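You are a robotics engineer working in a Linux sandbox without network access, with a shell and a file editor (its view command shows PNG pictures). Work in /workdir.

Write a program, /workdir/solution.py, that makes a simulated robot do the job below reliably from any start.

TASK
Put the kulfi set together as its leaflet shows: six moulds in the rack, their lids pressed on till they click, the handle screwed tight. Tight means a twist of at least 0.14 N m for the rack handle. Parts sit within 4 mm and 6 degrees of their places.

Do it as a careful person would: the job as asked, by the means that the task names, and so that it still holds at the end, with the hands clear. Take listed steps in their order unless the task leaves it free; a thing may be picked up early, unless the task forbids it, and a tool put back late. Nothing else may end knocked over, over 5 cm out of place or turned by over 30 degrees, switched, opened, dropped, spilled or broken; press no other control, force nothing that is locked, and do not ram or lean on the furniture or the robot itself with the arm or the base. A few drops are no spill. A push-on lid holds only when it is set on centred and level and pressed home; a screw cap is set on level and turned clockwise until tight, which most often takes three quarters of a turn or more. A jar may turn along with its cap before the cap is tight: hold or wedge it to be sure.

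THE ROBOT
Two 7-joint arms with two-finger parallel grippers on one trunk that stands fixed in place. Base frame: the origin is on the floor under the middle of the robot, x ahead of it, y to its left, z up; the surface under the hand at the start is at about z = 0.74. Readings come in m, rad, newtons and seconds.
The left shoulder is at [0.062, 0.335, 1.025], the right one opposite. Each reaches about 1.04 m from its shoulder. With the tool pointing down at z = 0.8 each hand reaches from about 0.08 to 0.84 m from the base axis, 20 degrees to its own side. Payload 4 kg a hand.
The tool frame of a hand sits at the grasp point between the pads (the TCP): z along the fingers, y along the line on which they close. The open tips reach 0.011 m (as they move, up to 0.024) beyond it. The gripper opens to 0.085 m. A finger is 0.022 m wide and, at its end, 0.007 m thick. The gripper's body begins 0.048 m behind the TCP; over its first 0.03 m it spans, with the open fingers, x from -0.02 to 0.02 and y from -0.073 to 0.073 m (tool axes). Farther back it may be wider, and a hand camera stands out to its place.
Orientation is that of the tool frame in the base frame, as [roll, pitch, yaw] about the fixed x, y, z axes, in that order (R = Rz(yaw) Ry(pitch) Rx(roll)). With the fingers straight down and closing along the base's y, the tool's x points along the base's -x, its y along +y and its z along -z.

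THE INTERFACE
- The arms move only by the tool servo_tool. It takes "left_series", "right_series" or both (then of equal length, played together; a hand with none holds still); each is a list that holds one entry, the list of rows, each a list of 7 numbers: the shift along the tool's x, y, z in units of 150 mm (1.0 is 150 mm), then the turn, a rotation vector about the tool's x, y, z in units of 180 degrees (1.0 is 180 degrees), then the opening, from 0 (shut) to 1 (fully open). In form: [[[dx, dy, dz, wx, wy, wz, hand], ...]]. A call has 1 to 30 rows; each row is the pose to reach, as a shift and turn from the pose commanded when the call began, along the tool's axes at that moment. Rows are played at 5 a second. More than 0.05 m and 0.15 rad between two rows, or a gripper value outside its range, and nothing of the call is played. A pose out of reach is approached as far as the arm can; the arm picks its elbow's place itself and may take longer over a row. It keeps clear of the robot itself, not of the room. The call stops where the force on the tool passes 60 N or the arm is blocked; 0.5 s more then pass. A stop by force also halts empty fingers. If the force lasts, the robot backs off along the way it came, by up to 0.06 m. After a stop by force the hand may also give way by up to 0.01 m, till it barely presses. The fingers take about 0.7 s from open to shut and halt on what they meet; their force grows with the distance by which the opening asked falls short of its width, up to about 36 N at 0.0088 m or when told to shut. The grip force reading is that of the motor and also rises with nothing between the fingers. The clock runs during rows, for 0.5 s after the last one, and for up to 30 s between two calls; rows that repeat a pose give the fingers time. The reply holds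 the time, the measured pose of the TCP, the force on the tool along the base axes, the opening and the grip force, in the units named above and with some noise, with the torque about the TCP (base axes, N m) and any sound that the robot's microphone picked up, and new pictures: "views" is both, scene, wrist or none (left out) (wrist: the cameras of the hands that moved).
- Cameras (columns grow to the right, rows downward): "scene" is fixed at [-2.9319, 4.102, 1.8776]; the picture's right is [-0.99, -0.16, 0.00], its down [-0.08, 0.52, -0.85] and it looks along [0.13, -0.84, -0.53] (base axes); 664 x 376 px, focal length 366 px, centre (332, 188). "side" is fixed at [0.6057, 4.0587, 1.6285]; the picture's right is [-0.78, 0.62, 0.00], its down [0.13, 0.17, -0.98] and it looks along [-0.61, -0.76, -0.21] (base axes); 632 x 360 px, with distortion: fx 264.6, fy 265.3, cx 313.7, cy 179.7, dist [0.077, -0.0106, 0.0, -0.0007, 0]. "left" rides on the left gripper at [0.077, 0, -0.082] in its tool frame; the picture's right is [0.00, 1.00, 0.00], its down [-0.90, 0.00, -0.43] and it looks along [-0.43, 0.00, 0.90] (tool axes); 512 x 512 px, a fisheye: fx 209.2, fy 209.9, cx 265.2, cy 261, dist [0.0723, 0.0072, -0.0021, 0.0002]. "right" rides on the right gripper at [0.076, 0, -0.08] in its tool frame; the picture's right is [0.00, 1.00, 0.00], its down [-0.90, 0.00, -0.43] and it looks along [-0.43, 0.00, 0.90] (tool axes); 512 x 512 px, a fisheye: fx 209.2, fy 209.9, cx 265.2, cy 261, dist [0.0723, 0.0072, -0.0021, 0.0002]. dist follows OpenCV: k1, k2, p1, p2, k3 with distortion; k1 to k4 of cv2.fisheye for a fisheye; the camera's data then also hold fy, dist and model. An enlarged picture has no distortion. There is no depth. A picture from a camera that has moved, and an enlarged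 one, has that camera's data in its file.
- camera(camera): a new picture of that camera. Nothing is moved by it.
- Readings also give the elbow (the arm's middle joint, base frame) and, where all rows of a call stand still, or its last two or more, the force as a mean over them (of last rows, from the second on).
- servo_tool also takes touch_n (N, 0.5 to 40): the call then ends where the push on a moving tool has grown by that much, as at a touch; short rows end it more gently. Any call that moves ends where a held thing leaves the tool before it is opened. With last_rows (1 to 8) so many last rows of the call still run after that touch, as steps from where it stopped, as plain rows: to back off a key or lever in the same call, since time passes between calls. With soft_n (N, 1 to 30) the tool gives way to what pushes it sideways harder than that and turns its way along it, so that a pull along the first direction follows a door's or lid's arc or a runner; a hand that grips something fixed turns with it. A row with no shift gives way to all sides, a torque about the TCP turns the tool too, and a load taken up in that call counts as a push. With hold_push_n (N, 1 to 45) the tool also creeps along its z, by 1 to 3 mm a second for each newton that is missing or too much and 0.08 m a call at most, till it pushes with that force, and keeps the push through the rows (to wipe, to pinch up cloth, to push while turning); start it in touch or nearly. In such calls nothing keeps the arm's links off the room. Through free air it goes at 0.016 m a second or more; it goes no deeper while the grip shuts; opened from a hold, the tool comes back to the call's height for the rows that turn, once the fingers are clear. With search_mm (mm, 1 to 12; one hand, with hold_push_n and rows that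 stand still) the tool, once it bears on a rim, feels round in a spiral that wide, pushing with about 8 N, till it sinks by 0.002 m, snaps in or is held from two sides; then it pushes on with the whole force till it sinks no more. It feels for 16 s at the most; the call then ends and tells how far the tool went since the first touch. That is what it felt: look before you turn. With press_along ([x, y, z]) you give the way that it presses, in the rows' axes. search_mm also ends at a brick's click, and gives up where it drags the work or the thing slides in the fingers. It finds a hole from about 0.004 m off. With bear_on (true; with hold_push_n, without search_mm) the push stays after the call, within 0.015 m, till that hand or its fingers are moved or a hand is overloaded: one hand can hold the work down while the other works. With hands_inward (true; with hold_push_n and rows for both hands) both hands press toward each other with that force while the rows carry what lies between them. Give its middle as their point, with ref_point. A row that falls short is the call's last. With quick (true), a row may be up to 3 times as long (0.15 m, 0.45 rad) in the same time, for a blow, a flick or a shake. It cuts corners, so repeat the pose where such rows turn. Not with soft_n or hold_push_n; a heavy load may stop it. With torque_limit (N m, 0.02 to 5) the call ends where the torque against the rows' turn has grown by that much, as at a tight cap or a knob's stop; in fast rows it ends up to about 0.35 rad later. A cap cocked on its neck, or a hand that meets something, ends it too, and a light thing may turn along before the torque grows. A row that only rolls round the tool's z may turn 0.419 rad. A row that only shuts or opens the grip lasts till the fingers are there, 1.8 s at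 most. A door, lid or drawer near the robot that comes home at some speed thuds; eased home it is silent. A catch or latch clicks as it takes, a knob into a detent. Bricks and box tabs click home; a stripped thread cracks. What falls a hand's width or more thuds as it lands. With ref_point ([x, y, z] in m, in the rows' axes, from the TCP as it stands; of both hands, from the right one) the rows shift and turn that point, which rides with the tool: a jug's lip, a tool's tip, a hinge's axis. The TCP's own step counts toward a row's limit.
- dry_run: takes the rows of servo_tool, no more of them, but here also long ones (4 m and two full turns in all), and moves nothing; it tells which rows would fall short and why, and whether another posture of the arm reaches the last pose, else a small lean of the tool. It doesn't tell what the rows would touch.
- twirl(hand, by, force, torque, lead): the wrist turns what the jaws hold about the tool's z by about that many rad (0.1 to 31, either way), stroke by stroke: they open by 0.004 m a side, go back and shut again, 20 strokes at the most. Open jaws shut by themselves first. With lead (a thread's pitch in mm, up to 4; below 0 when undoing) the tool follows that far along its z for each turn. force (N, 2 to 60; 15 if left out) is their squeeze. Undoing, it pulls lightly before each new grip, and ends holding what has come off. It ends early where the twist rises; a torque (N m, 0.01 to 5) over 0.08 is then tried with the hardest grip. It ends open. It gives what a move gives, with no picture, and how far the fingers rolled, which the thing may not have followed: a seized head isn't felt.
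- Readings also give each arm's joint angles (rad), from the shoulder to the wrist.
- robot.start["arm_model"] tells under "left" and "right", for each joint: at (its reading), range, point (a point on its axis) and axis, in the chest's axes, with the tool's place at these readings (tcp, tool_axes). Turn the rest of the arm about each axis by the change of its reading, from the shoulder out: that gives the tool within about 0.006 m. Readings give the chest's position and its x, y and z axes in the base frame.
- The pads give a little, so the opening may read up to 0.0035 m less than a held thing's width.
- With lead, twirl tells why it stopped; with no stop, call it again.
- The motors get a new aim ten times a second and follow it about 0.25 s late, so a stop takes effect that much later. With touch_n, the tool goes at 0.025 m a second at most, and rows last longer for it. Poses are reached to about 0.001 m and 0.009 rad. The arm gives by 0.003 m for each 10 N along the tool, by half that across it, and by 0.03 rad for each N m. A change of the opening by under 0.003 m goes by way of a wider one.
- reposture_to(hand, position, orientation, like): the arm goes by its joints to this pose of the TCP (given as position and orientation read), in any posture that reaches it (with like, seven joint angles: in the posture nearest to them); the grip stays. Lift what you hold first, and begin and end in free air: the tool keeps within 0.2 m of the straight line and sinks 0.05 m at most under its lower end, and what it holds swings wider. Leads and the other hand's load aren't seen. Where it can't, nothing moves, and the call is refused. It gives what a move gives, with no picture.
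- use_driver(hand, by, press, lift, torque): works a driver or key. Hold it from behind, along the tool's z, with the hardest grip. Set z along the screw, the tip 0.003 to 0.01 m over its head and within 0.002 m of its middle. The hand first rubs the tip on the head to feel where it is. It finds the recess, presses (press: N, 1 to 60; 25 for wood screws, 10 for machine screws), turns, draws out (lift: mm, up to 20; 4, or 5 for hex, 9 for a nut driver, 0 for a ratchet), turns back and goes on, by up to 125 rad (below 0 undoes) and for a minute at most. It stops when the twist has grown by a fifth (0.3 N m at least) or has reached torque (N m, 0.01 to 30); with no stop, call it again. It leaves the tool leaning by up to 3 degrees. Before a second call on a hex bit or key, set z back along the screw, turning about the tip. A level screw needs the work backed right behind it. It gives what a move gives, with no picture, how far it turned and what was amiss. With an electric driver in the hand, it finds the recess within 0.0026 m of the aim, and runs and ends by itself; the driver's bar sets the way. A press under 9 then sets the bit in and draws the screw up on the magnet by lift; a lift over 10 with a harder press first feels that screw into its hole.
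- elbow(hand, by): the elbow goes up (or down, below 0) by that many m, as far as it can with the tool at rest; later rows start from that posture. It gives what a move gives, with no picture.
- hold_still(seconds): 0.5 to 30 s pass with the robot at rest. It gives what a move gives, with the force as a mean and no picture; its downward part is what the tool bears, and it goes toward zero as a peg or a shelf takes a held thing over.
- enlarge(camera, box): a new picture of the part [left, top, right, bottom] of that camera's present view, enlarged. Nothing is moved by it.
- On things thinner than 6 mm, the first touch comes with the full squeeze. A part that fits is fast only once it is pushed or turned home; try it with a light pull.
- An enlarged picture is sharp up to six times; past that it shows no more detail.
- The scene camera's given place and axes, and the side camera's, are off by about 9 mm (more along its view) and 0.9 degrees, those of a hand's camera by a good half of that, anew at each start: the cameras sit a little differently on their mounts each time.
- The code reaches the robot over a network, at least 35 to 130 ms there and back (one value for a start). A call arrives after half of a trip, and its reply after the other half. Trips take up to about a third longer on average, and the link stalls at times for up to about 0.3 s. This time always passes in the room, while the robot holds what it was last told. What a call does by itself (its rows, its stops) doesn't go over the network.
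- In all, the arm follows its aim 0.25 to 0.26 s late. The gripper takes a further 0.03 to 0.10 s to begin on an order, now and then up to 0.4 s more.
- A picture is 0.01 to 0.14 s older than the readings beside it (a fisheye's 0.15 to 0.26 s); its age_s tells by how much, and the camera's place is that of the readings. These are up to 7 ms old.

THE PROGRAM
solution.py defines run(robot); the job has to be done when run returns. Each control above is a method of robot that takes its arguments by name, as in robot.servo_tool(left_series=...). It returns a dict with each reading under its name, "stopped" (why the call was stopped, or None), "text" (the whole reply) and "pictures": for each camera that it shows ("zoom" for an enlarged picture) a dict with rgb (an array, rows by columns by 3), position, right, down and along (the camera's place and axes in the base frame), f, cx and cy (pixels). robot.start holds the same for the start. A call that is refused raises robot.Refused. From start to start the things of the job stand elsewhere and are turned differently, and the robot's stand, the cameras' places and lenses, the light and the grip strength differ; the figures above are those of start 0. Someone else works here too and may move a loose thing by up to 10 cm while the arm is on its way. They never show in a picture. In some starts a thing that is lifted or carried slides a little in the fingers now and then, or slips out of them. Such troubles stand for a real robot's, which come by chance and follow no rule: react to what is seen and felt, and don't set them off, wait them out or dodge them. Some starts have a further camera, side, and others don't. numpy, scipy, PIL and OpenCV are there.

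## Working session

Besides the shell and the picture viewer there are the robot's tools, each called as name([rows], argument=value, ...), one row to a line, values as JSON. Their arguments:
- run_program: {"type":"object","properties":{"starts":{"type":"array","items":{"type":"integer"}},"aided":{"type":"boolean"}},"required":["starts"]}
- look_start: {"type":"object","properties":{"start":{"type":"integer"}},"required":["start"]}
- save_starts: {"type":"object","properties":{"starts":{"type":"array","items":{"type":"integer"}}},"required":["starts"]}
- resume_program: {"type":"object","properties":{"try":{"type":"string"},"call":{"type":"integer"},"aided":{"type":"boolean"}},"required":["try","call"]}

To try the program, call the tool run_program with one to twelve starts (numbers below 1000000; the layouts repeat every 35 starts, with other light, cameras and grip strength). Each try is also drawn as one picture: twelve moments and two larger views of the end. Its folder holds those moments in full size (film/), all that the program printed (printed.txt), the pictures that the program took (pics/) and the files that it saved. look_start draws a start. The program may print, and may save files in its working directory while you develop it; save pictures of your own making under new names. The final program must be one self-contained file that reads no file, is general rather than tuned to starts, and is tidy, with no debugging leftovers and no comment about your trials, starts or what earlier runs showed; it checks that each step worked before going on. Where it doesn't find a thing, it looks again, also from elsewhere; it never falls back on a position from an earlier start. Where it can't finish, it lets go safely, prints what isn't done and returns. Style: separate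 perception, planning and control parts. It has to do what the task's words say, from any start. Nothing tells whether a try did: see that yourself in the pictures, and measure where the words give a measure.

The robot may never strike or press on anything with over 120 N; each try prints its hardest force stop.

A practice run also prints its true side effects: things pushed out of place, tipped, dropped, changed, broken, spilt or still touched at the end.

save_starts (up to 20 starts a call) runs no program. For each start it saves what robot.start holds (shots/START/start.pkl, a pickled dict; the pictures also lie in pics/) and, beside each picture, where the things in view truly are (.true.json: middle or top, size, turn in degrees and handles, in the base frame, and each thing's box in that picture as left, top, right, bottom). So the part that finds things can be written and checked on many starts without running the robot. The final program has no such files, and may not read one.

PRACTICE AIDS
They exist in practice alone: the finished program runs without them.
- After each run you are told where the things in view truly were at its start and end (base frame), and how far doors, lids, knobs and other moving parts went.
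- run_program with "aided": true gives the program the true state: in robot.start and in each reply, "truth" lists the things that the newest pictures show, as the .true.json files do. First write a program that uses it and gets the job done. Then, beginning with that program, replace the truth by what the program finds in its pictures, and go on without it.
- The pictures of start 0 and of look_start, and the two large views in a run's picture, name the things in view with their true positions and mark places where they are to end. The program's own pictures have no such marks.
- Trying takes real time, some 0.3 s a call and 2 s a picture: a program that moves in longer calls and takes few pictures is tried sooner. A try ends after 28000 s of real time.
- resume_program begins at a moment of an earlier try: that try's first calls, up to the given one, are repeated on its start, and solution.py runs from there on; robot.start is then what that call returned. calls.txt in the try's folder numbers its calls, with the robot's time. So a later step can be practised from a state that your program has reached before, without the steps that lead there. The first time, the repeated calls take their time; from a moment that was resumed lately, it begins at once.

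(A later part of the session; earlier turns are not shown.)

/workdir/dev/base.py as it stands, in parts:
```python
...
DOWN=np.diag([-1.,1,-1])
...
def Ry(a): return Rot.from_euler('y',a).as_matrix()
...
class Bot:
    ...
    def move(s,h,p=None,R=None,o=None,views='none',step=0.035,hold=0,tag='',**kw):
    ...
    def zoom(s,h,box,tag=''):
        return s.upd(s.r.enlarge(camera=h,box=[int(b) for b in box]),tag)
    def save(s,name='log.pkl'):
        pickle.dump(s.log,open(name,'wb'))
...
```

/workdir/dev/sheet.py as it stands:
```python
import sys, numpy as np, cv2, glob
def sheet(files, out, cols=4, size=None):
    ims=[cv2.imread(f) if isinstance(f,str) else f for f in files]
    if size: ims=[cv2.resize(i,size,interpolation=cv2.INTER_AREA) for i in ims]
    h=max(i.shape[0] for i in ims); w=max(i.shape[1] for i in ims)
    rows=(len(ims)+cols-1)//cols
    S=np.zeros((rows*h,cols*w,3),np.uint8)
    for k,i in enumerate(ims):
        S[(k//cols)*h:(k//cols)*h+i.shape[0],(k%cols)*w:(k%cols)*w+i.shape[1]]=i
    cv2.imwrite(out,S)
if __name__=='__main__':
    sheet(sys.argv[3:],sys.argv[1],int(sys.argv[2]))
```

```bash
cd /workdir; ls -R runs/003_start0; cat runs/003_start0/calls.txt | cut -c1-200; head -c 1500 runs/003_start0/printed.txt; python3 dev/sheet.py dev/a.png 3 runs/003_start0/pics/00[1-9]*.png runs/003_start0/pics/01*.png
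```

```text
runs/003_start0:
calls.txt
film
film.png
log.pkl
pics
printed.txt
solution.py

runs/003_start0/film:
00_0s.png
01_0s.png
02_7s.png
03_7s.png
04_7s.png
05_7s.png
06_13s.png
07_13s.png
08_13s.png
09_13s.png
10_16s.png
11_16s.png

runs/003_start0/pics:
000_left.json
000_left.png
000_right.json
000_right.png
000_scene.json
000_scene.png
000_side.json
000_side.png
002_right.json
002_right.png
003_right.json
003_right.png
005_zoom.json
005_zoom.png
006_zoom.json
006_zoom.png
007_right.json
007_right.png
008_right.json
008_right.png
010_zoom.json
010_zoom.png
011_right.json
011_right.png
012_zoom.json
012_zoom.png
1 2.0 s servo_tool
2 4.9 s servo_tool
3 7.3 s servo_tool
4 7.5 s enlarge
5 7.6 s enlarge
6 11.6 s servo_tool
7 13.2 s servo_tool
8 13.4 s enlarge
9 15.9 s servo_tool
10 16.0 s enlarge
['Refused', 'start']
t: 4.9
left_position: [0.4487, 0.2512, 1.0493]
left_orientation: [3.141, 0.0, -3.141]
left_wrist_force: [-0.4, 0.2, -0.3]
left_mean force: [-0.02, 0.2, 0.05]
left_wrist_torque: [-0.03, -0.01, -0.02]
left_grip_width: 0.0854
left_grip_force: 0.0
left_joint angles: [-0.065, 0.239, -0.335, 1.588, 0.08, 1.326, 2.861]
left_elbow: [0.1574, 0.3426, 1.4343]
right_position: [0.7225, -0.207, 0.9812]
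right_orientation: [3.14, 0.499, 3.138]
right_wrist_force: [-0.7, -0.8, 0.0]
right_mean force: [0.49, 0.58, -0.25]
right_wrist_torque: [-0.04, 0.0, 0.02]
right_grip_width: 0.0851
right_grip_force: 0.1
right_joint angles: [0.695, 0.702, 0.846, 1.381, -0.648, 0.801, -2.906]
right_elbow: [0.2754, -0.161, 1.3438]
right joints allow a turn about the tool's z of: [0.349, -6.283]
chest position: [0.0001, -0.0, 1.0247]
chest axes: [[1.0, 0.0, 0.0], [0.0, 1.0, 0.0], [0.0, 0.0, 1.0]]
dict_keys(['stopped', 'text', 't', 'left_position', 'left_orientation', 'left_wrist_force', 'left_mean force', 'left_wrist_torque', 'left_grip_width', 'left_grip_force', 'left_joint angles', 'left_elbow', 'right_position', 'right_orientation', 'right_wrist_force', 'right_mean force', 'right_wrist_torque', 'right_grip_width', 'right_grip_force', 'right_joint angles', 'right_elbow', "right joints allow a turn about the tool's z of", 'chest position', 'chest axes', 'truth', 'pictures'])
t: 7.3
left_position: [0.4488, 0.2509, 1.0493]
left_orientation: [3.141, 0.0, -3.141]
left_wrist_force: [0.3, 0.4, 0.3]
```

View /workdir/dev/a.png

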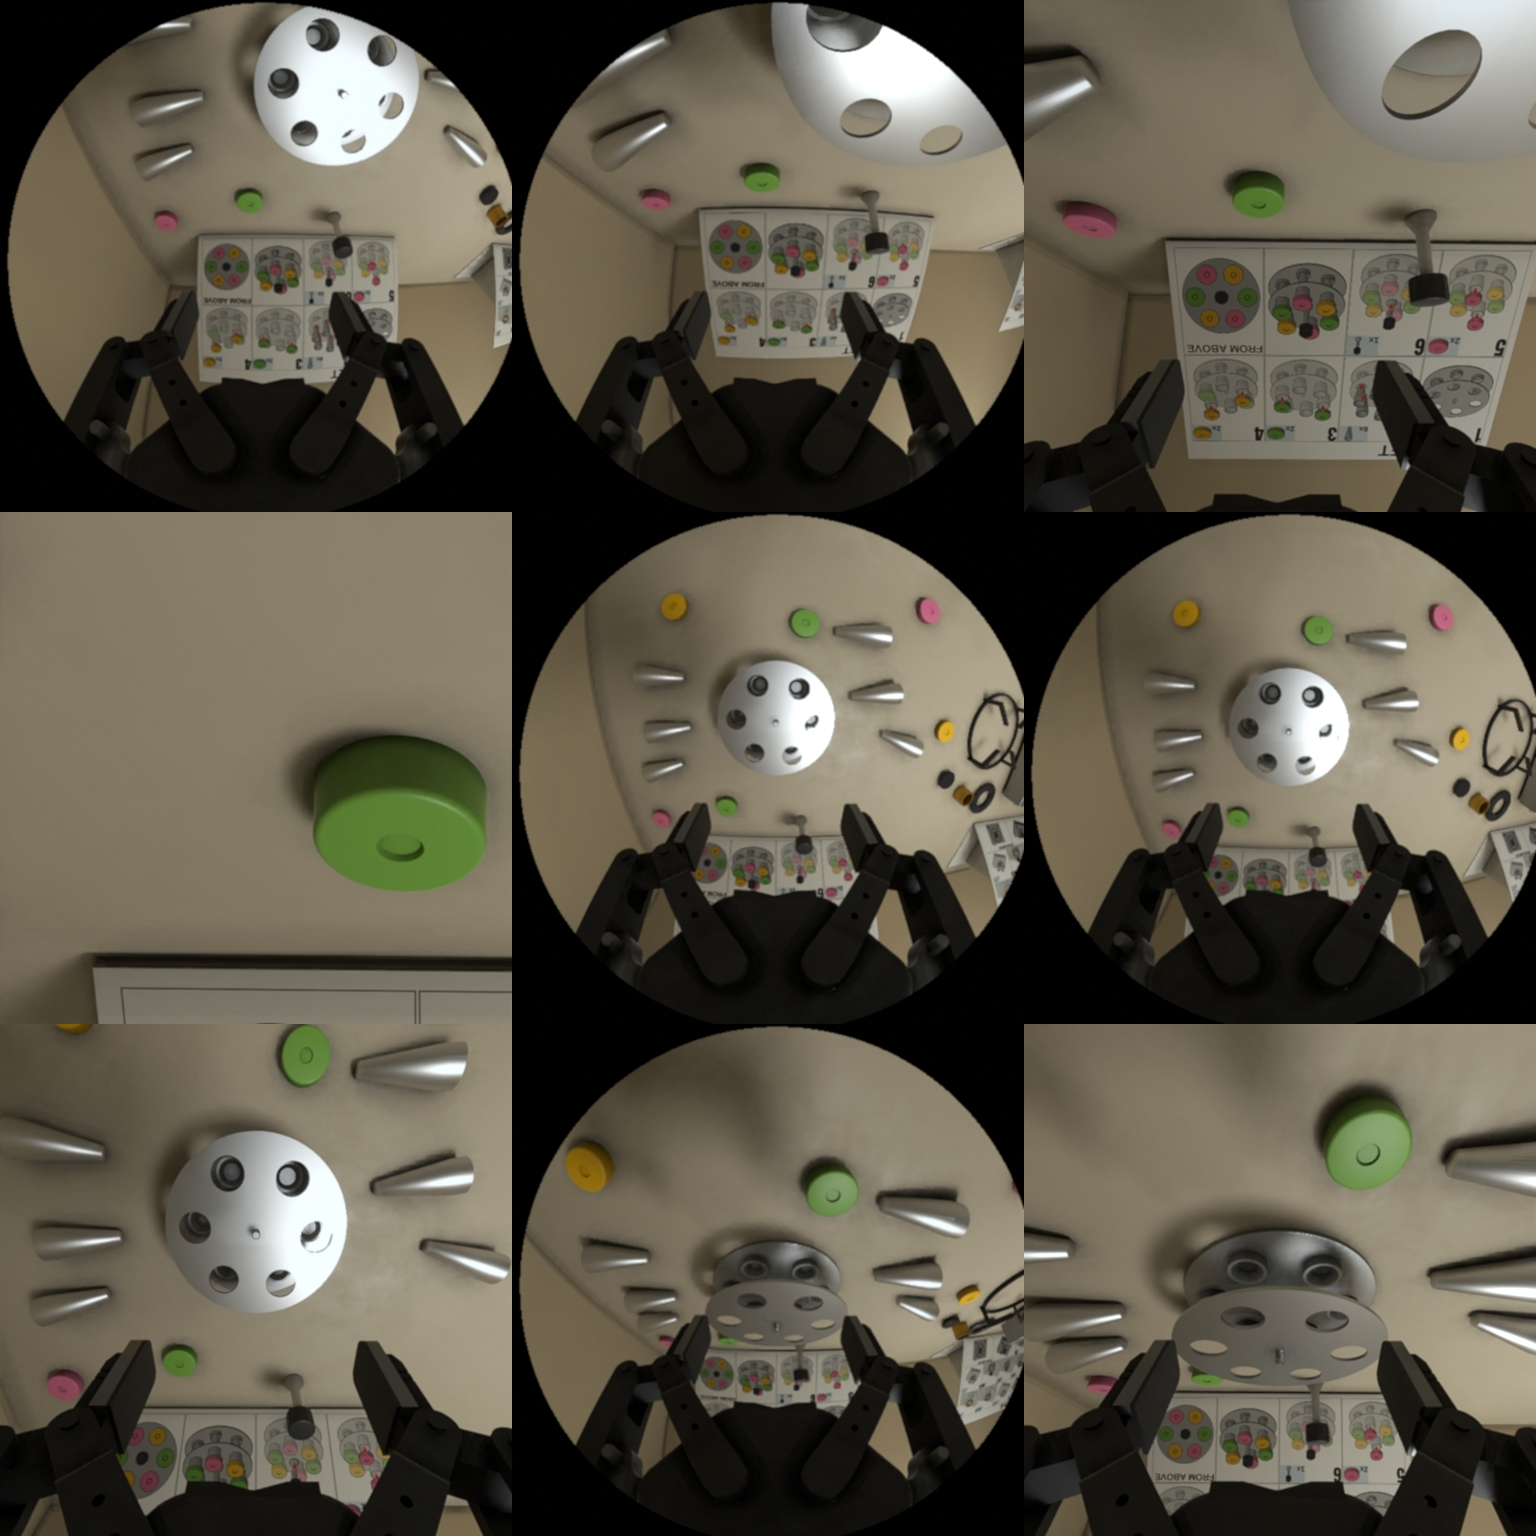

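View /workdir/runs/003_start0/film.png

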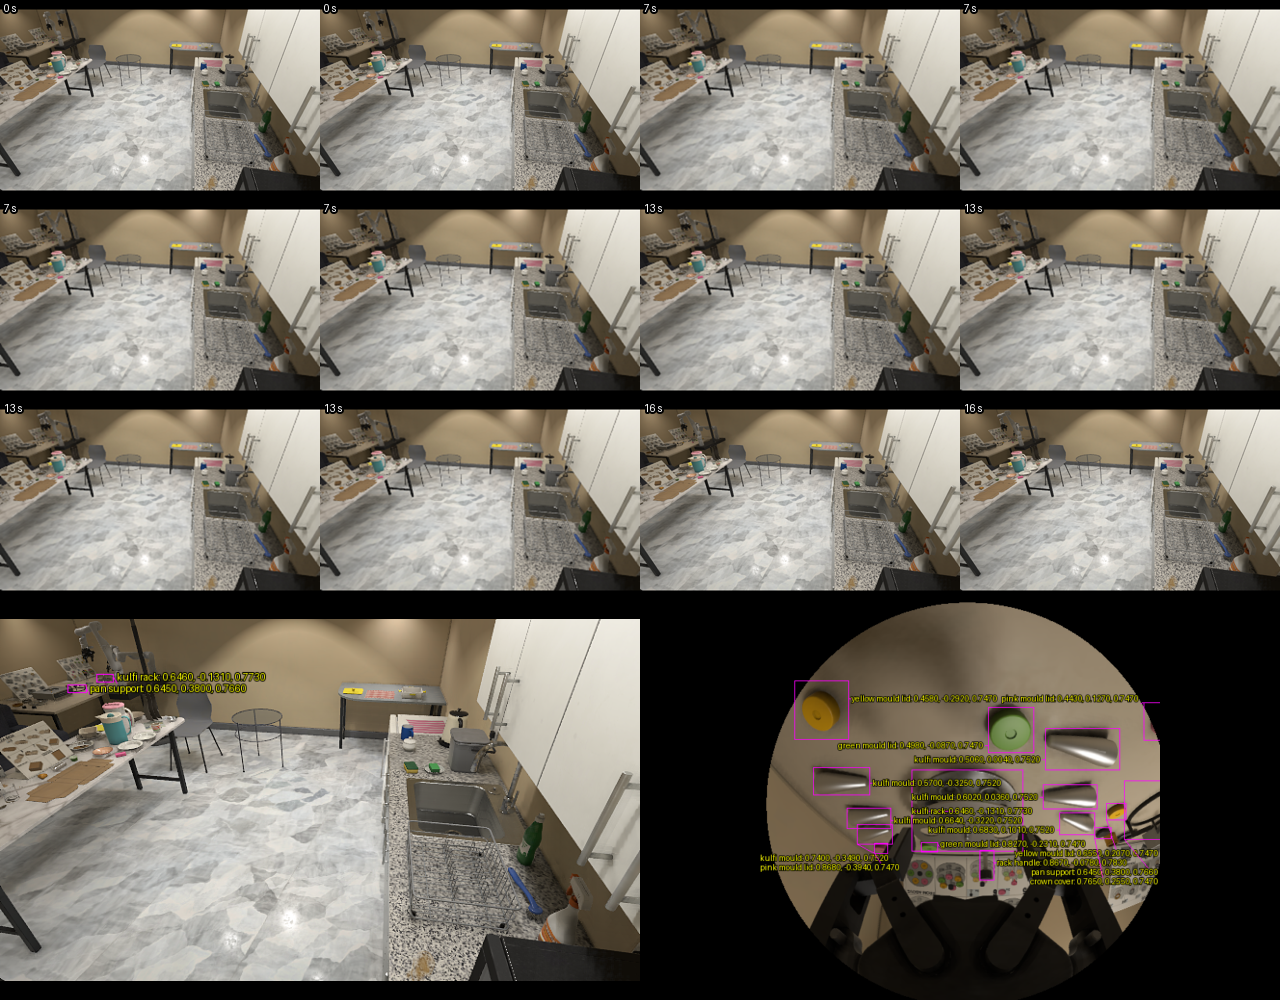

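```bash
cd /workdir; cat > dev/e1.py <<'E'
def run(robot):
    b=Bot(robot)
    b.move('left',[0.45,0.25,1.05],DOWN)
    rep=b.move('right',[0.70,-0.21,1.02],Ry(-0.9)@DOWN)
    rep=b.move('right',[0.76,-0.21,1.06],Ry(-1.0)@DOWN,views='wrist',hold=2)
    for t in rep['truth']:
        if 'leaflet' in t['name']: print(t)
    r=b.zoom('right',[140,80,390,330])
    b.save()
E
cat dev/base.py dev/e1.py > solution.py
```

```text
(no output)
```

run_program(starts=[0,1,4,8], aided=true)

```text
start 0: the program ran to its end; ended at 6 s after 4 calls; force stops 0; side effects: none; picture: runs/004_start0/film.png
truly, at the start (base frame, m): kulfi rack middle [0.646, -0.131, 0.773], turned -94.0 degrees; kulfi mould middle [0.506, 0.004, 0.752], turned 157.0 degrees; kulfi mould middle [0.57, -0.325, 0.752], turned -33.0 degrees; kulfi mould middle [0.602, 0.036, 0.752], turned 166.0 degrees; kulfi mould middle [0.664, -0.322, 0.752], turned -19.0 degrees; kulfi mould middle [0.683, 0.101, 0.752], turned 140.0 degrees; kulfi mould middle [0.74, -0.349, 0.752], turned -9.0 degrees; green mould lid middle [0.498, -0.087, 0.747], turned 172.0 degrees; yellow mould lid middle [0.458, -0.292, 0.747], turned 173.0 degrees; pink mould lid middle [0.443, 0.127, 0.747], turned 158.0 degrees; green mould lid middle [0.827, -0.231, 0.747], turned 144.0 degrees; yellow mould lid middle [0.655, 0.207, 0.747], turned -35.0 degrees; pink mould lid middle [0.868, -0.394, 0.747], turned 40.0 degrees; rack handle middle [0.867, -0.078, 0.783], turned 154.0 degrees
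truly, at the end (base frame, m): kulfi rack middle [0.646, -0.131, 0.773], turned -94.0 degrees; kulfi mould middle [0.506, 0.004, 0.752], turned 157.0 degrees; kulfi mould middle [0.57, -0.325, 0.752], turned -33.0 degrees; kulfi mould middle [0.602, 0.036, 0.752], turned 166.0 degrees; kulfi mould middle [0.664, -0.322, 0.752], turned -19.0 degrees; kulfi mould middle [0.683, 0.101, 0.752], turned 140.0 degrees; kulfi mould middle [0.74, -0.349, 0.752], turned -9.0 degrees; green mould lid middle [0.498, -0.087, 0.747], turned 172.0 degrees; yellow mould lid middle [0.458, -0.292, 0.747], turned 173.0 degrees; pink mould lid middle [0.443, 0.127, 0.747], turned 158.0 degrees; green mould lid middle [0.827, -0.231, 0.747], turned 144.0 degrees; yellow mould lid middle [0.655, 0.207, 0.747], turned -35.0 degrees; pink mould lid middle [0.868, -0.394, 0.747], turned 40.0 degrees; rack handle middle [0.867, -0.078, 0.783], turned 154.0 degrees; kulfi leaflet middle [1.009, -0.13, 0.873], turned -90.0 degrees; pan support middle [0.645, 0.38, 0.766], turned -90.0 degrees
{'name': 'kulfi leaflet', 'centre': [1.009, -0.13, 0.873], 'size': [0.42, 0.193, 0.265], 'yaw': -90.0, 'tilt': 0, 'foot_top_z': [0.74, 1.005]}

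start 1: the program ran to its end; ended at 6 s after 4 calls; force stops 0; side effects: none; picture: runs/004_start1/film.png
truly, at the start (base frame, m): kulfi rack middle [0.574, -0.186, 0.773], turned -80.0 degrees; kulfi mould middle [0.519, -0.016, 0.752], turned 162.0 degrees; kulfi mould middle [0.51, -0.384, 0.752], turned -42.0 degrees; kulfi mould middle [0.726, -0.134, 0.752], turned 134.0 degrees; kulfi mould middle [0.604, -0.368, 0.752], turned -24.0 degrees; kulfi mould middle [0.607, -0.021, 0.752], turned 118.0 degrees; kulfi mould middle [0.732, -0.382, 0.752], turned -9.0 degrees; green mould lid middle [0.394, 0.056, 0.747], turned -120.0 degrees; yellow mould lid middle [0.643, -0.477, 0.747], turned 154.0 degrees; pink mould lid middle [0.533, 0.099, 0.747], turned -96.0 degrees; green mould lid middle [0.36, -0.459, 0.747], turned -118.0 degrees; yellow mould lid middle [0.696, 0.091, 0.747], turned 13.0 degrees; pink mould lid middle [0.751, -0.256, 0.747], turned -89.0 degrees; rack handle middle [0.657, 0.184, 0.783], turned 71.0 degrees; kulfi leaflet middle [0.917, -0.21, 0.873], turned -89.0 degrees; pan support middle [0.595, 0.33, 0.766], turned -90.0 degrees
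truly, at the end (base frame, m): kulfi rack middle [0.574, -0.186, 0.773], turned -80.0 degrees; kulfi mould middle [0.519, -0.016, 0.752], turned 162.0 degrees; kulfi mould middle [0.51, -0.384, 0.752], turned -42.0 degrees; kulfi mould middle [0.726, -0.134, 0.752], turned 134.0 degrees; kulfi mould middle [0.604, -0.368, 0.752], turned -24.0 degrees; kulfi mould middle [0.607, -0.021, 0.752], turned 118.0 degrees; kulfi mould middle [0.732, -0.382, 0.752], turned -9.0 degrees; green mould lid middle [0.394, 0.056, 0.747], turned -120.0 degrees; yellow mould lid middle [0.643, -0.477, 0.747], turned 154.0 degrees; pink mould lid middle [0.533, 0.099, 0.747], turned -96.0 degrees; green mould lid middle [0.36, -0.459, 0.747], turned -118.0 degrees; yellow mould lid middle [0.696, 0.091, 0.747], turned 13.0 degrees; pink mould lid middle [0.751, -0.256, 0.747], turned -89.0 degrees; rack handle middle [0.657, 0.184, 0.783], turned 71.0 degrees; kulfi leaflet middle [0.917, -0.21, 0.873], turned -89.0 degrees; pan support middle [0.595, 0.33, 0.766], turned -90.0 degrees
{'name': 'kulfi leaflet', 'centre': [0.917, -0.21, 0.873], 'size': [0.42, 0.193, 0.265], 'yaw': -89.0, 'tilt': 0, 'foot_top_z': [0.74, 1.005]}

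start 4: the program ran to its end; ended at 6 s after 4 calls; force stops 0; side effects: none; picture: runs/004_start4/film.png
truly, at the start (base frame, m): kulfi rack middle [0.625, -0.129, 0.773], turned -173.0 degrees; kulfi mould middle [0.446, 0.039, 0.752], turned -162.0 degrees; kulfi mould middle [0.446, -0.26, 0.752], turned -66.0 degrees; kulfi mould middle [0.595, 0.058, 0.752], turned 169.0 degrees; kulfi mould middle [0.564, -0.298, 0.752], turned -37.0 degrees; kulfi mould middle [0.768, 0.005, 0.752], turned 145.0 degrees; kulfi mould middle [0.69, -0.307, 0.752], turned -5.0 degrees; green mould lid middle [0.474, -0.135, 0.747], turned 70.0 degrees; yellow mould lid middle [0.824, -0.397, 0.747], turned -88.0 degrees; pink mould lid middle [0.648, 0.177, 0.747], turned 12.0 degrees; green mould lid middle [0.759, -0.205, 0.747], turned -89.0 degrees; yellow mould lid middle [0.663, 0.03, 0.747], turned -89.0 degrees; pink mould lid middle [0.408, -0.382, 0.747], turned -38.0 degrees; rack handle middle [0.809, -0.139, 0.783], turned 26.0 degrees; crown cover middle [0.715, 0.255, 0.747], turned -90.0 degrees; pan support middle [0.595, 0.38, 0.766], turned -90.0 degrees
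truly, at the end (base frame, m): kulfi rack middle [0.625, -0.129, 0.773], turned -173.0 degrees; kulfi mould middle [0.446, 0.039, 0.752], turned -162.0 degrees; kulfi mould middle [0.446, -0.26, 0.752], turned -66.0 degrees; kulfi mould middle [0.595, 0.058, 0.752], turned 169.0 degrees; kulfi mould middle [0.564, -0.298, 0.752], turned -37.0 degrees; kulfi mould middle [0.768, 0.005, 0.752], turned 145.0 degrees; kulfi mould middle [0.69, -0.307, 0.752], turned -5.0 degrees; green mould lid middle [0.474, -0.135, 0.747], turned 70.0 degrees; yellow mould lid middle [0.824, -0.397, 0.747], turned -88.0 degrees; pink mould lid middle [0.648, 0.177, 0.747], turned 12.0 degrees; green mould lid middle [0.759, -0.205, 0.747], turned -89.0 degrees; yellow mould lid middle [0.663, 0.03, 0.747], turned -89.0 degrees; pink mould lid middle [0.408, -0.382, 0.747], turned -38.0 degrees; rack handle middle [0.809, -0.139, 0.783], turned 26.0 degrees; kulfi leaflet middle [0.959, -0.141, 0.873], turned -92.0 degrees; pan support middle [0.595, 0.38, 0.766], turned -90.0 degrees
{'name': 'kulfi leaflet', 'centre': [0.959, -0.141, 0.873], 'size': [0.42, 0.193, 0.265], 'yaw': -92.0, 'tilt': 0, 'foot_top_z': [0.74, 1.005]}

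start 8: the program ran to its end; ended at 6 s after 4 calls; force stops 0; side effects: none; picture: runs/004_start8/film.png
truly, at the start (base frame, m): kulfi rack middle [0.43, -0.163, 0.773], turned -1.0 degrees; kulfi mould middle [0.501, -0.007, 0.752], turned 168.0 degrees; kulfi mould middle [0.521, -0.357, 0.752], turned -47.0 degrees; kulfi mould middle [0.602, 0.028, 0.752], turned 145.0 degrees; kulfi mould middle [0.744, -0.232, 0.752], turned -39.0 degrees; kulfi mould middle [0.645, -0.088, 0.752], turned 153.0 degrees; kulfi mould middle [0.639, -0.287, 0.752], turned -33.0 degrees; green mould lid middle [0.362, 0.068, 0.747], turned 2.0 degrees; yellow mould lid middle [0.674, -0.454, 0.747], turned -175.0 degrees; pink mould lid middle [0.82, -0.091, 0.747], turned -112.0 degrees; green mould lid middle [0.564, -0.163, 0.747], turned -175.0 degrees; yellow mould lid middle [0.777, 0.115, 0.747], turned 175.0 degrees; pink mould lid middle [0.639, -0.382, 0.747], turned -142.0 degrees; rack handle middle [0.751, -0.128, 0.783], turned 157.0 degrees; pan support middle [0.595, 0.33, 0.766], turned -90.0 degrees; crown cover middle [0.715, 0.205, 0.747], turned -90.0 degrees
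truly, at the end (base frame, m): kulfi rack middle [0.43, -0.163, 0.773], turned -1.0 degrees; kulfi mould middle [0.501, -0.007, 0.752], turned 168.0 degrees; kulfi mould middle [0.521, -0.357, 0.752], turned -47.0 degrees; kulfi mould middle [0.602, 0.028, 0.752], turned 145.0 degrees; kulfi mould middle [0.744, -0.232, 0.752], turned -39.0 degrees; kulfi mould middle [0.645, -0.088, 0.752], turned 153.0 degrees; kulfi mould middle [0.639, -0.287, 0.752], turned -33.0 degrees; green mould lid middle [0.362, 0.068, 0.747], turned 2.0 degrees; yellow mould lid middle [0.674, -0.454, 0.747], turned -175.0 degrees; pink mould lid middle [0.82, -0.091, 0.747], turned -112.0 degrees; green mould lid middle [0.564, -0.163, 0.747], turned -175.0 degrees; yellow mould lid middle [0.777, 0.115, 0.747], turned 175.0 degrees; pink mould lid middle [0.639, -0.382, 0.747], turned -142.0 degrees; rack handle middle [0.751, -0.128, 0.783], turned 157.0 degrees; kulfi leaflet middle [0.968, -0.203, 0.873], turned -90.0 degrees; pan support middle [0.595, 0.33, 0.766], turned -90.0 degrees
{'name': 'kulfi leaflet', 'centre': [0.968, -0.203, 0.873], 'size': [0.42, 0.193, 0.265], 'yaw': -90.0, 'tilt': 0, 'foot_top_z': [0.74, 1.005]}
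```

```bash
cd /workdir; python3 - <<'E'
import cv2,glob,sys
sys.path.insert(0,'dev')
from sheet import sheet
ims=[cv2.resize(cv2.imread(glob.glob(f'runs/004_start{s}/pics/*zoom.png')[0])[::-1,::-1],None,fx=1.5,fy=1.5,interpolation=cv2.INTER_CUBIC) for s in (0,1,4,8)]
sheet(ims,'dev/a.png',2)
E
```

```text
(no output)
```

View /workdir/dev/a.png

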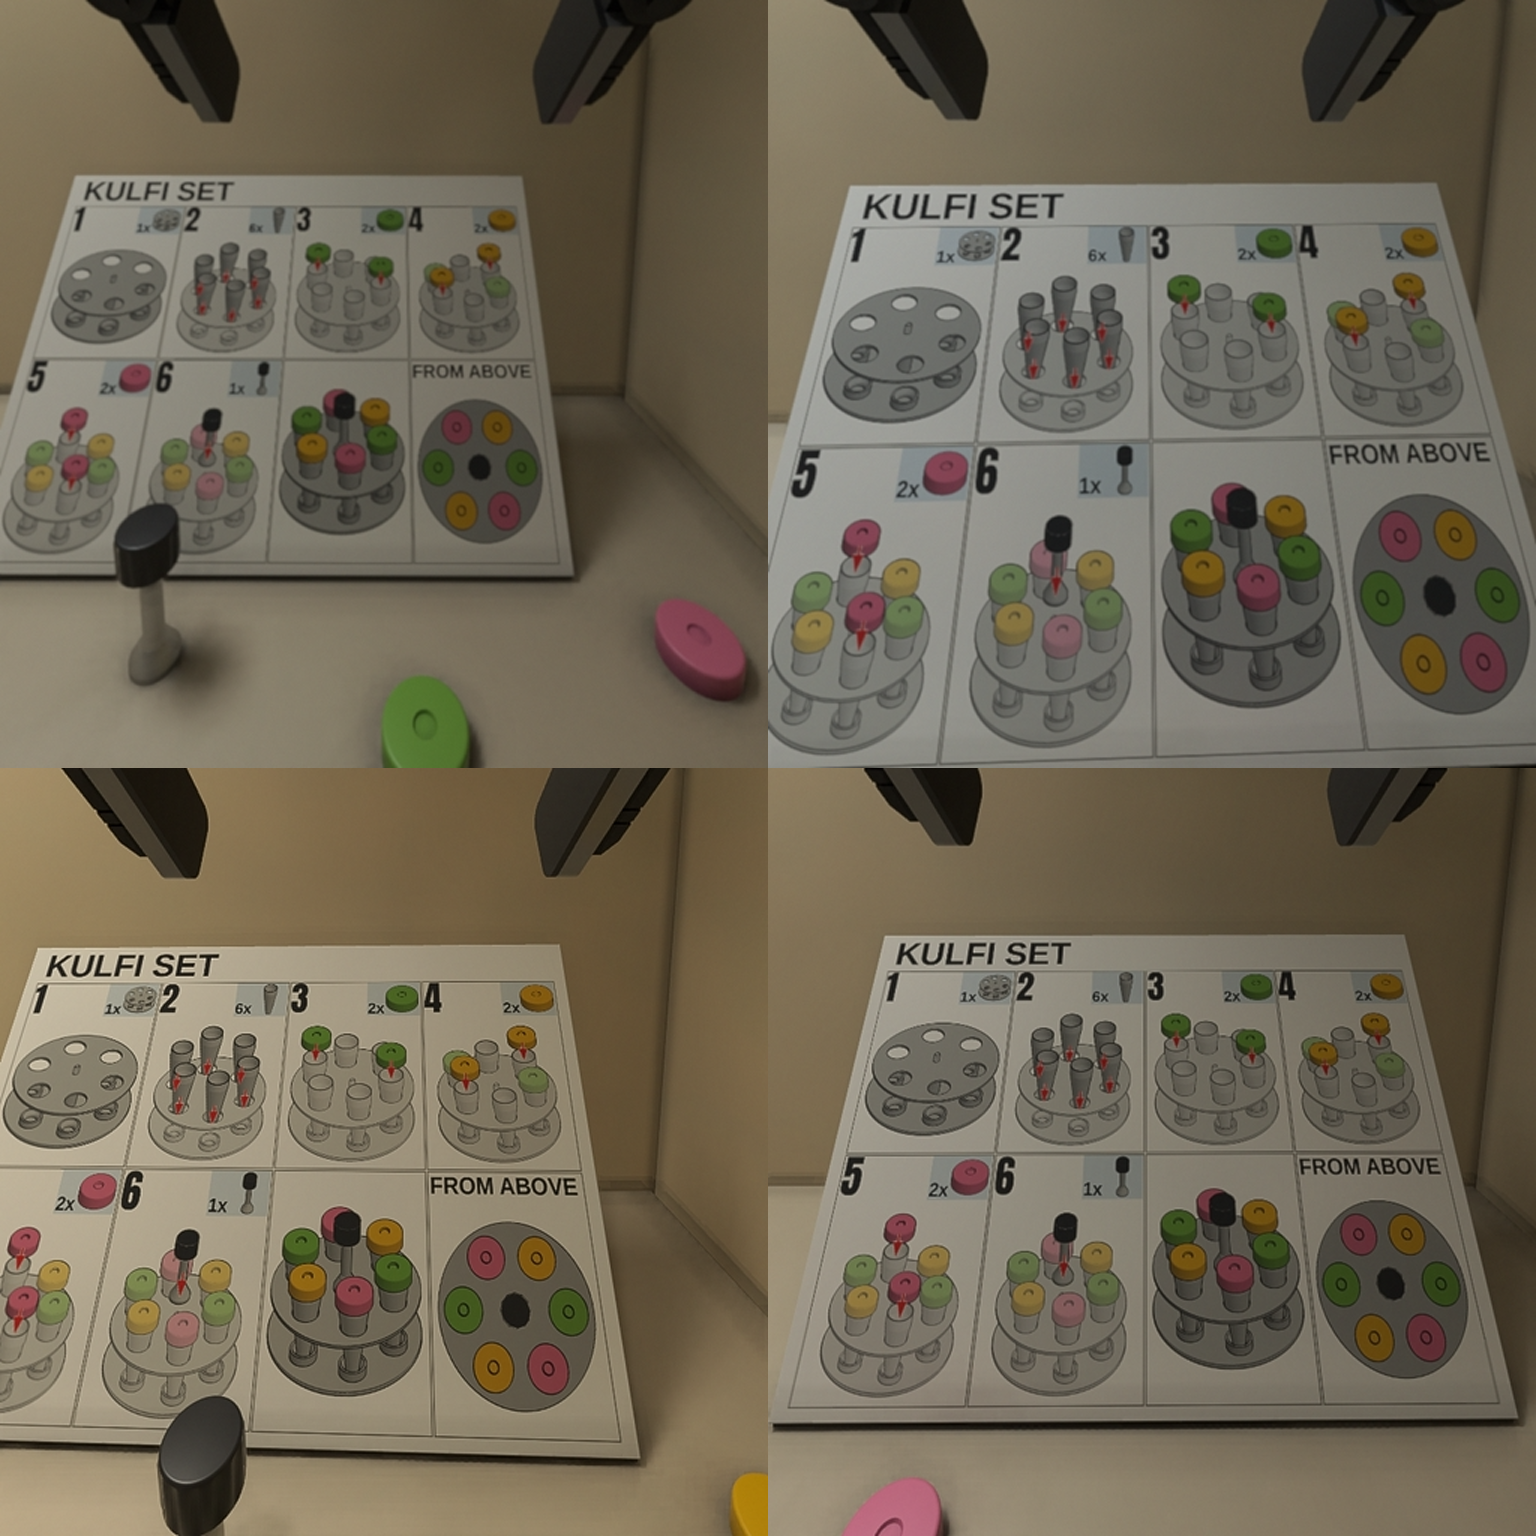

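```bash
cd /workdir; cat > dev/base.py <<'E'
import numpy as np, cv2, pickle, time
from scipy.spatial.transform import Rotation as Rot, Slerp
np.set_printoptions(precision=4,suppress=True,linewidth=170)
DOWN=np.diag([-1.,1,-1])
def Rz(a): return Rot.from_euler('z',a).as_matrix()
def Ry(a): return Rot.from_euler('y',a).as_matrix()
def Rx(a): return Rot.from_euler('x',a).as_matrix()
class Bot:
    def __init__(s,robot):
        s.r=robot; s.last=dict(robot.start); s.log=[('start',dict(robot.start))]
        s.open={h:min(1,robot.start[h+'_grip_width']/0.085) for h in ('left','right')}
        s.cmd={h:s.pose(h) for h in ('left','right')}
    def upd(s,rep,tag=''):
        s.last.update(rep); 
        s.log.append((tag,dict(s.last) if rep.get('pictures') else rep))
        return rep
    def pose(s,h):
        return np.array(s.last[h+'_position']), Rot.from_euler('xyz',s.last[h+'_orientation']).as_matrix()
    def rows(s,h,p,R,o,step=0.035,astep=0.13,hold=0):
        p0,R0=s.cmd[h]
        d=R0.T@(np.array(p)-p0); w=Rot.from_matrix(R0.T@R).as_rotvec()
        n=int(max(1,np.ceil(np.linalg.norm(d)/step),np.ceil(np.linalg.norm(w)/astep)))
        rows=[[*(d*k/n/0.15),*(w*k/n/np.pi),o] for k in range(1,n+1)]
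        return [list(map(float,r)) for r in rows+[rows[-1]]*hold]
    def move(s,h,p=None,R=None,o=None,views='none',step=0.035,hold=0,tag='',say=False,**kw):
        p0,R0=s.cmd[h]
        p=p0 if p is None else np.array(p,float); R=R0 if R is None else R
        if o is not None: s.open[h]=o
        while True:
            rows=s.rows(h,p,R,s.open[h],step=step,hold=hold)
            last=len(rows)<=30
            rep=s.upd(s.r.servo_tool(**{h+'_series':[rows[:30]]},views=views if last else 'none',**kw),tag)
            p0,R0=s.cmd[h]; r=np.array(rows[:30][-1])
            s.cmd[h]=(p0+R0@r[:3]*0.15,R0@Rot.from_rotvec(r[3:6]*np.pi).as_matrix())
            pm,Rm=s.pose(h)
            e=(pm-s.cmd[h][0])*1000; w=Rot.from_matrix(Rm@s.cmd[h][1].T).as_rotvec()*1000
            if say: print(tag,h,'err',e.round(1),w.round(0),'F',rep.get(h+'_mean force',rep[h+'_wrist_force']),'w',rep[h+'_grip_width'],rep[h+'_grip_force'],'q',np.round(rep[h+'_joint angles'],2))
            if rep['stopped'] or np.linalg.norm(e)>8 or 'hold_push_n' in kw: s.cmd[h]=s.pose(h)
            if last or rep['stopped']: break
        if rep['stopped']: print('  stopped:',rep['stopped'])
        return rep
    def pic(s,h,tag=''):
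        return s.upd(s.r.camera(camera=h),tag)
    def zoom(s,h,box,tag=''):
        return s.upd(s.r.enlarge(camera=h,box=[int(b) for b in box]),tag)
    def save(s,name='log.pkl'):
        pickle.dump(s.log,open(name,'wb'))
    def zoom_at(s,h,P,rad,tag=''):
        st=s.log[0][1]; pic=dict(st['pictures'][h])
        p0=np.array(st[h+'_position']); R0=Rot.from_euler('xyz',st[h+'_orientation']).as_matrix()
        p,R=s.pose(h)
        pic['position']=p+R@R0.T@(pic['position']-p0)
        for k in('right','down','along'): pic[k]=R@R0.T@pic[k]
        u=project(pic,P)[0]; half=pic['f']*rad/np.linalg.norm(P-pic['position'])
        return s.zoom(h,[max(0,u[0]-half),max(0,u[1]-half),min(511,u[0]+half),min(511,u[1]+half)],tag)
def project(pic,P):
    P=np.atleast_2d(P)-pic['position']
    c=np.stack([P@pic['right'],P@pic['down'],P@pic['along']],-1)
    if pic.get('model')=='fisheye':
        r=np.hypot(c[:,0],c[:,1]); t=np.arctan2(r,c[:,2]); k=pic['dist']
        td=t*(1+k[0]*t**2+k[1]*t**4+k[2]*t**6+k[3]*t**8); sc=td/np.maximum(r,1e-9)
        return np.stack([pic['cx']+pic['f']*c[:,0]*sc,pic['cy']+pic['fy']*c[:,1]*sc],-1)
    return np.stack([pic['cx']+pic['f']*c[:,0]/c[:,2],pic['cy']+pic.get('fy',pic['f'])*c[:,1]/c[:,2]],-1)
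def things(truth,name): return [t for t in truth if t['name'].endswith(name)]
def aim(P,az,el,dist):
    "tool pose whose camera looks at P from azimuth az, elevation el; fingers beyond/above"
    v=-np.array([np.cos(az)*np.cos(el),np.sin(az)*np.cos(el),np.sin(el)])
    R=Rz(az+np.pi)@Ry(-(np.pi/2-el-0.44+0.12))@DOWN
    return np.array(P)-v*dist-R@np.array([0.077,0,-0.081]),R
E
cat > dev/e1.py <<'E'
def run(robot):
    b=Bot(robot); T=robot.start['truth']
    rack=np.array(things(T,'rack')[0]['centre'])
    b.move('left',[0.40,0.35,1.05],DOWN)
    top=np.array([rack[0],rack[1],0.795])
    for az,tilt,off in [(0,0,[0,0,0.2]),(0,0.3,[0,-0.05,0.12]),(0,-0.5,[0,0.05,0.18]),(1.5,0,[0,0,0.2]),(1.5,0.3,[0,0,0.13]),(3.0,0,[-0.03,0,0.2]),(3.0,0.4,[0.0,0,0.13]),(4.4,0,[-0.03,0,0.2]),(3.0,0,[-0.03,0,0.12]),(1.5,-0.3,[0,0,0.18]),(0,0,[0,0,0.13])]:
        b.move('right',top+off,Rz(az)@Ry(tilt)@DOWN,views='wrist',hold=2,say=True,tag='cal')
        b.zoom_at('right',top,0.105,'rack')
    p,R=aim(top-[0,0,0.02],np.pi,0.45,0.25)
    b.move('right',p+[0,0,0.1],R); b.move('right',p,R,hold=2,say=True)
    b.zoom_at('right',top-[0,0,0.02],0.10,'rackside')
    b.zoom_at('right',top-[0,0,0.0],0.03,'stud')
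    b.zoom_at('right',top-[0.05,0.03,0.04],0.04,'cup')
    b.move('right',p+[0,0,0.12],R)
    H=np.array(things(T,'handle')[0]['centre'])
    p,R=aim(H,np.pi,0.6,0.24)
    b.move('right',p+[0,0,0.1],R); b.move('right',p,R,hold=2,say=True)
    b.zoom_at('right',H,0.06,'handle')
    b.move('right',p+[0,0,0.1],R)
    M=[np.array(t['centre']) for t in things(T,'mould') if t['centre'][1]<rack[1]-0.1][0]
    b.move('right',M+[0.03,0,0.12],DOWN,hold=2); b.zoom_at('right',M,0.06,'mould')
    b.move('right',M+[0.03,-0.1,0.10],DOWN,hold=2); b.zoom_at('right',M,0.06,'mould')
    b.move('right',M+[0.03,0.05,0.14],DOWN,hold=2); b.zoom_at('right',M,0.06,'mould')
    b.save()
E
cat dev/base.py dev/e1.py > solution.py
```

```text
(no output)
```

run_program(starts=[2], aided=true)

```text
start 2: the program ran to its end; ended at 39 s after 39 calls; force stops 0; side effects: none; picture: runs/005_start2/film.png
truly, at the start (base frame, m): kulfi rack middle [0.534, -0.128, 0.773], turned -98.0 degrees; kulfi mould middle [0.463, 0.033, 0.752], turned -178.0 degrees; kulfi mould middle [0.522, -0.29, 0.752], turned -36.0 degrees; kulfi mould middle [0.566, 0.045, 0.752], turned -178.0 degrees; kulfi mould middle [0.608, -0.338, 0.752], turned -19.0 degrees; kulfi mould middle [0.72, 0.05, 0.752], turned 163.0 degrees; kulfi mould middle [0.692, -0.329, 0.752], turned -39.0 degrees; green mould lid middle [0.789, -0.054, 0.747], turned -49.0 degrees; yellow mould lid middle [0.791, -0.325, 0.747], turned -170.0 degrees; pink mould lid middle [0.581, 0.156, 0.747], turned -136.0 degrees; green mould lid middle [0.431, -0.399, 0.747], turned 178.0 degrees; yellow mould lid middle [0.339, 0.105, 0.747], turned 101.0 degrees; pink mould lid middle [0.716, -0.07, 0.747],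 turned 14.0 degrees; rack handle middle [0.808, 0.065, 0.783], turned -11.0 degrees; crown cover middle [0.715, 0.255, 0.747], turned -90.0 degrees; pan support middle [0.595, 0.38, 0.766], turned -90.0 degrees
truly, at the end (base frame, m): kulfi rack middle [0.534, -0.128, 0.773], turned -98.0 degrees; kulfi mould middle [0.463, 0.033, 0.752], turned -178.0 degrees; kulfi mould middle [0.522, -0.29, 0.752], turned -36.0 degrees; kulfi mould middle [0.566, 0.045, 0.752], turned -178.0 degrees; kulfi mould middle [0.608, -0.338, 0.752], turned -19.0 degrees; kulfi mould middle [0.72, 0.05, 0.752], turned 163.0 degrees; kulfi mould middle [0.692, -0.329, 0.752], turned -39.0 degrees; green mould lid middle [0.789, -0.054, 0.747], turned -49.0 degrees; yellow mould lid middle [0.791, -0.325, 0.747], turned -170.0 degrees; pink mould lid middle [0.581, 0.156, 0.747], turned -136.0 degrees; green mould lid middle [0.431, -0.399, 0.747], turned 178.0 degrees; yellow mould lid middle [0.339, 0.105, 0.747], turned 101.0 degrees; pink mould lid middle [0.716, -0.07, 0.747], turned 14.0 degrees; rack handle middle [0.808, 0.065, 0.783], turned -11.0 degrees; pan support middle [0.595, 0.38, 0.766], turned -90.0 degrees; kulfi leaflet middle [0.951, -0.191, 0.873], turned -87.0 degrees
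cal right err [ 1.  -0.3 -0.6] [-0.  0. -1.] F [0.63, 0.01, -0.41] w 0.0855 0.1 q [-0.11  0.73 -1.02  1.29  0.61  1.44  2.28]
cal right err [-0.3  0.5  0.2] [2. 0. 1.] F [-0.06, -0.47, -0.12] w 0.0855 0.0 q [-0.14  0.96 -0.96  1.16  0.56  1.6   2.43]
cal right err [ 0.4  0.  -0.3] [-1. -2.  1.] F [0.0, 0.0, 0.05] w 0.0855 0.0 q [ 0.06  0.51 -0.87  1.77  1.01  0.9   1.74]
cal right err [-1.5  7.7 -3.8] [  63.  -62. -231.] F [-0.1, 0.5, 0.0] w 0.0855 0.0 q [-0.13  1.33 -2.09  1.4   1.46  2.05  3.06]
cal right err [-3.2  8.2 63.7] [ 349. -122. -220.] F [-0.1, 0.3, -0.9] w 0.0855 0.0 q [-0.13  1.33 -2.08  1.4   1.46  2.05  3.05]
cal right err [26.   7.8 -6.2] [   95.   -14. -1721.] F [-0.3, 0.8, 0.1] w 0.0855 0.1 q [-0.13  1.33 -2.09  1.41  1.46  2.05  3.06]
cal right err [-5.3  8.3 62.9] [  470.   221. -1676.] F [-0.2, -0.2, 0.2] w 0.0855 0.1 q [-0.13  1.33 -2.08  1.41  1.46  2.05  3.06]
cal right err [24.8  8.2 -6.9] [  115.    59. -3111.] F [-1.1, -0.2, 0.0] w 0.0855 0.1 q [-0.13  1.33 -2.08  1.41  1.45  2.05  3.06]
cal right err [23.5  8.9 72.1] [   90.   -22. -1713.] F [-0.6, 0.5, 0.9] w 0.0855 0.1 q [-0.13  1.33 -2.08  1.41  1.45  2.05  3.06]
cal right err [-7.2  7.7 11.4] [-238.  -21. -214.] F [-0.1, -0.5, -0.1] w 0.0855 0.1 q [-0.13  1.34 -2.1   1.43  1.46  2.05  3.06]
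cal right err [-0.1  0.9 -0.6] [ 7. -2.  2.] F [0.09, -0.06, 0.12] w 0.0855 0.1 q [-0.22  1.15 -1.6   1.42  1.16  1.65  1.92]
 right err [-1.3  0.5  0.7] [1. 2. 1.] F [0.2, -0.05, -0.87] w 0.0855 0.1 q [ 0.14  0.91 -1.29  2.46  1.8   1.56  0.55]
 right err [-1.4  1.2  0.1] [ 1. -0.  1.] F [0.05, 0.32, -0.49] w 0.0855 0.2 q [ 0.27  1.22 -1.24  1.08  1.75  1.3   1.75]
  stopped: stopped in row 9 (right hand): the arm was blocked (upper arm on something outside); the commanded pose is now the measured one
  stopped: stopped in row 2 (right hand): the arm was blocked (upper arm on something outside); the commanded pose is now the measured one
  stopped: stopped in row 2 (right hand): the arm was blocked (upper arm on something outside); the commanded pose is now the measured one
```

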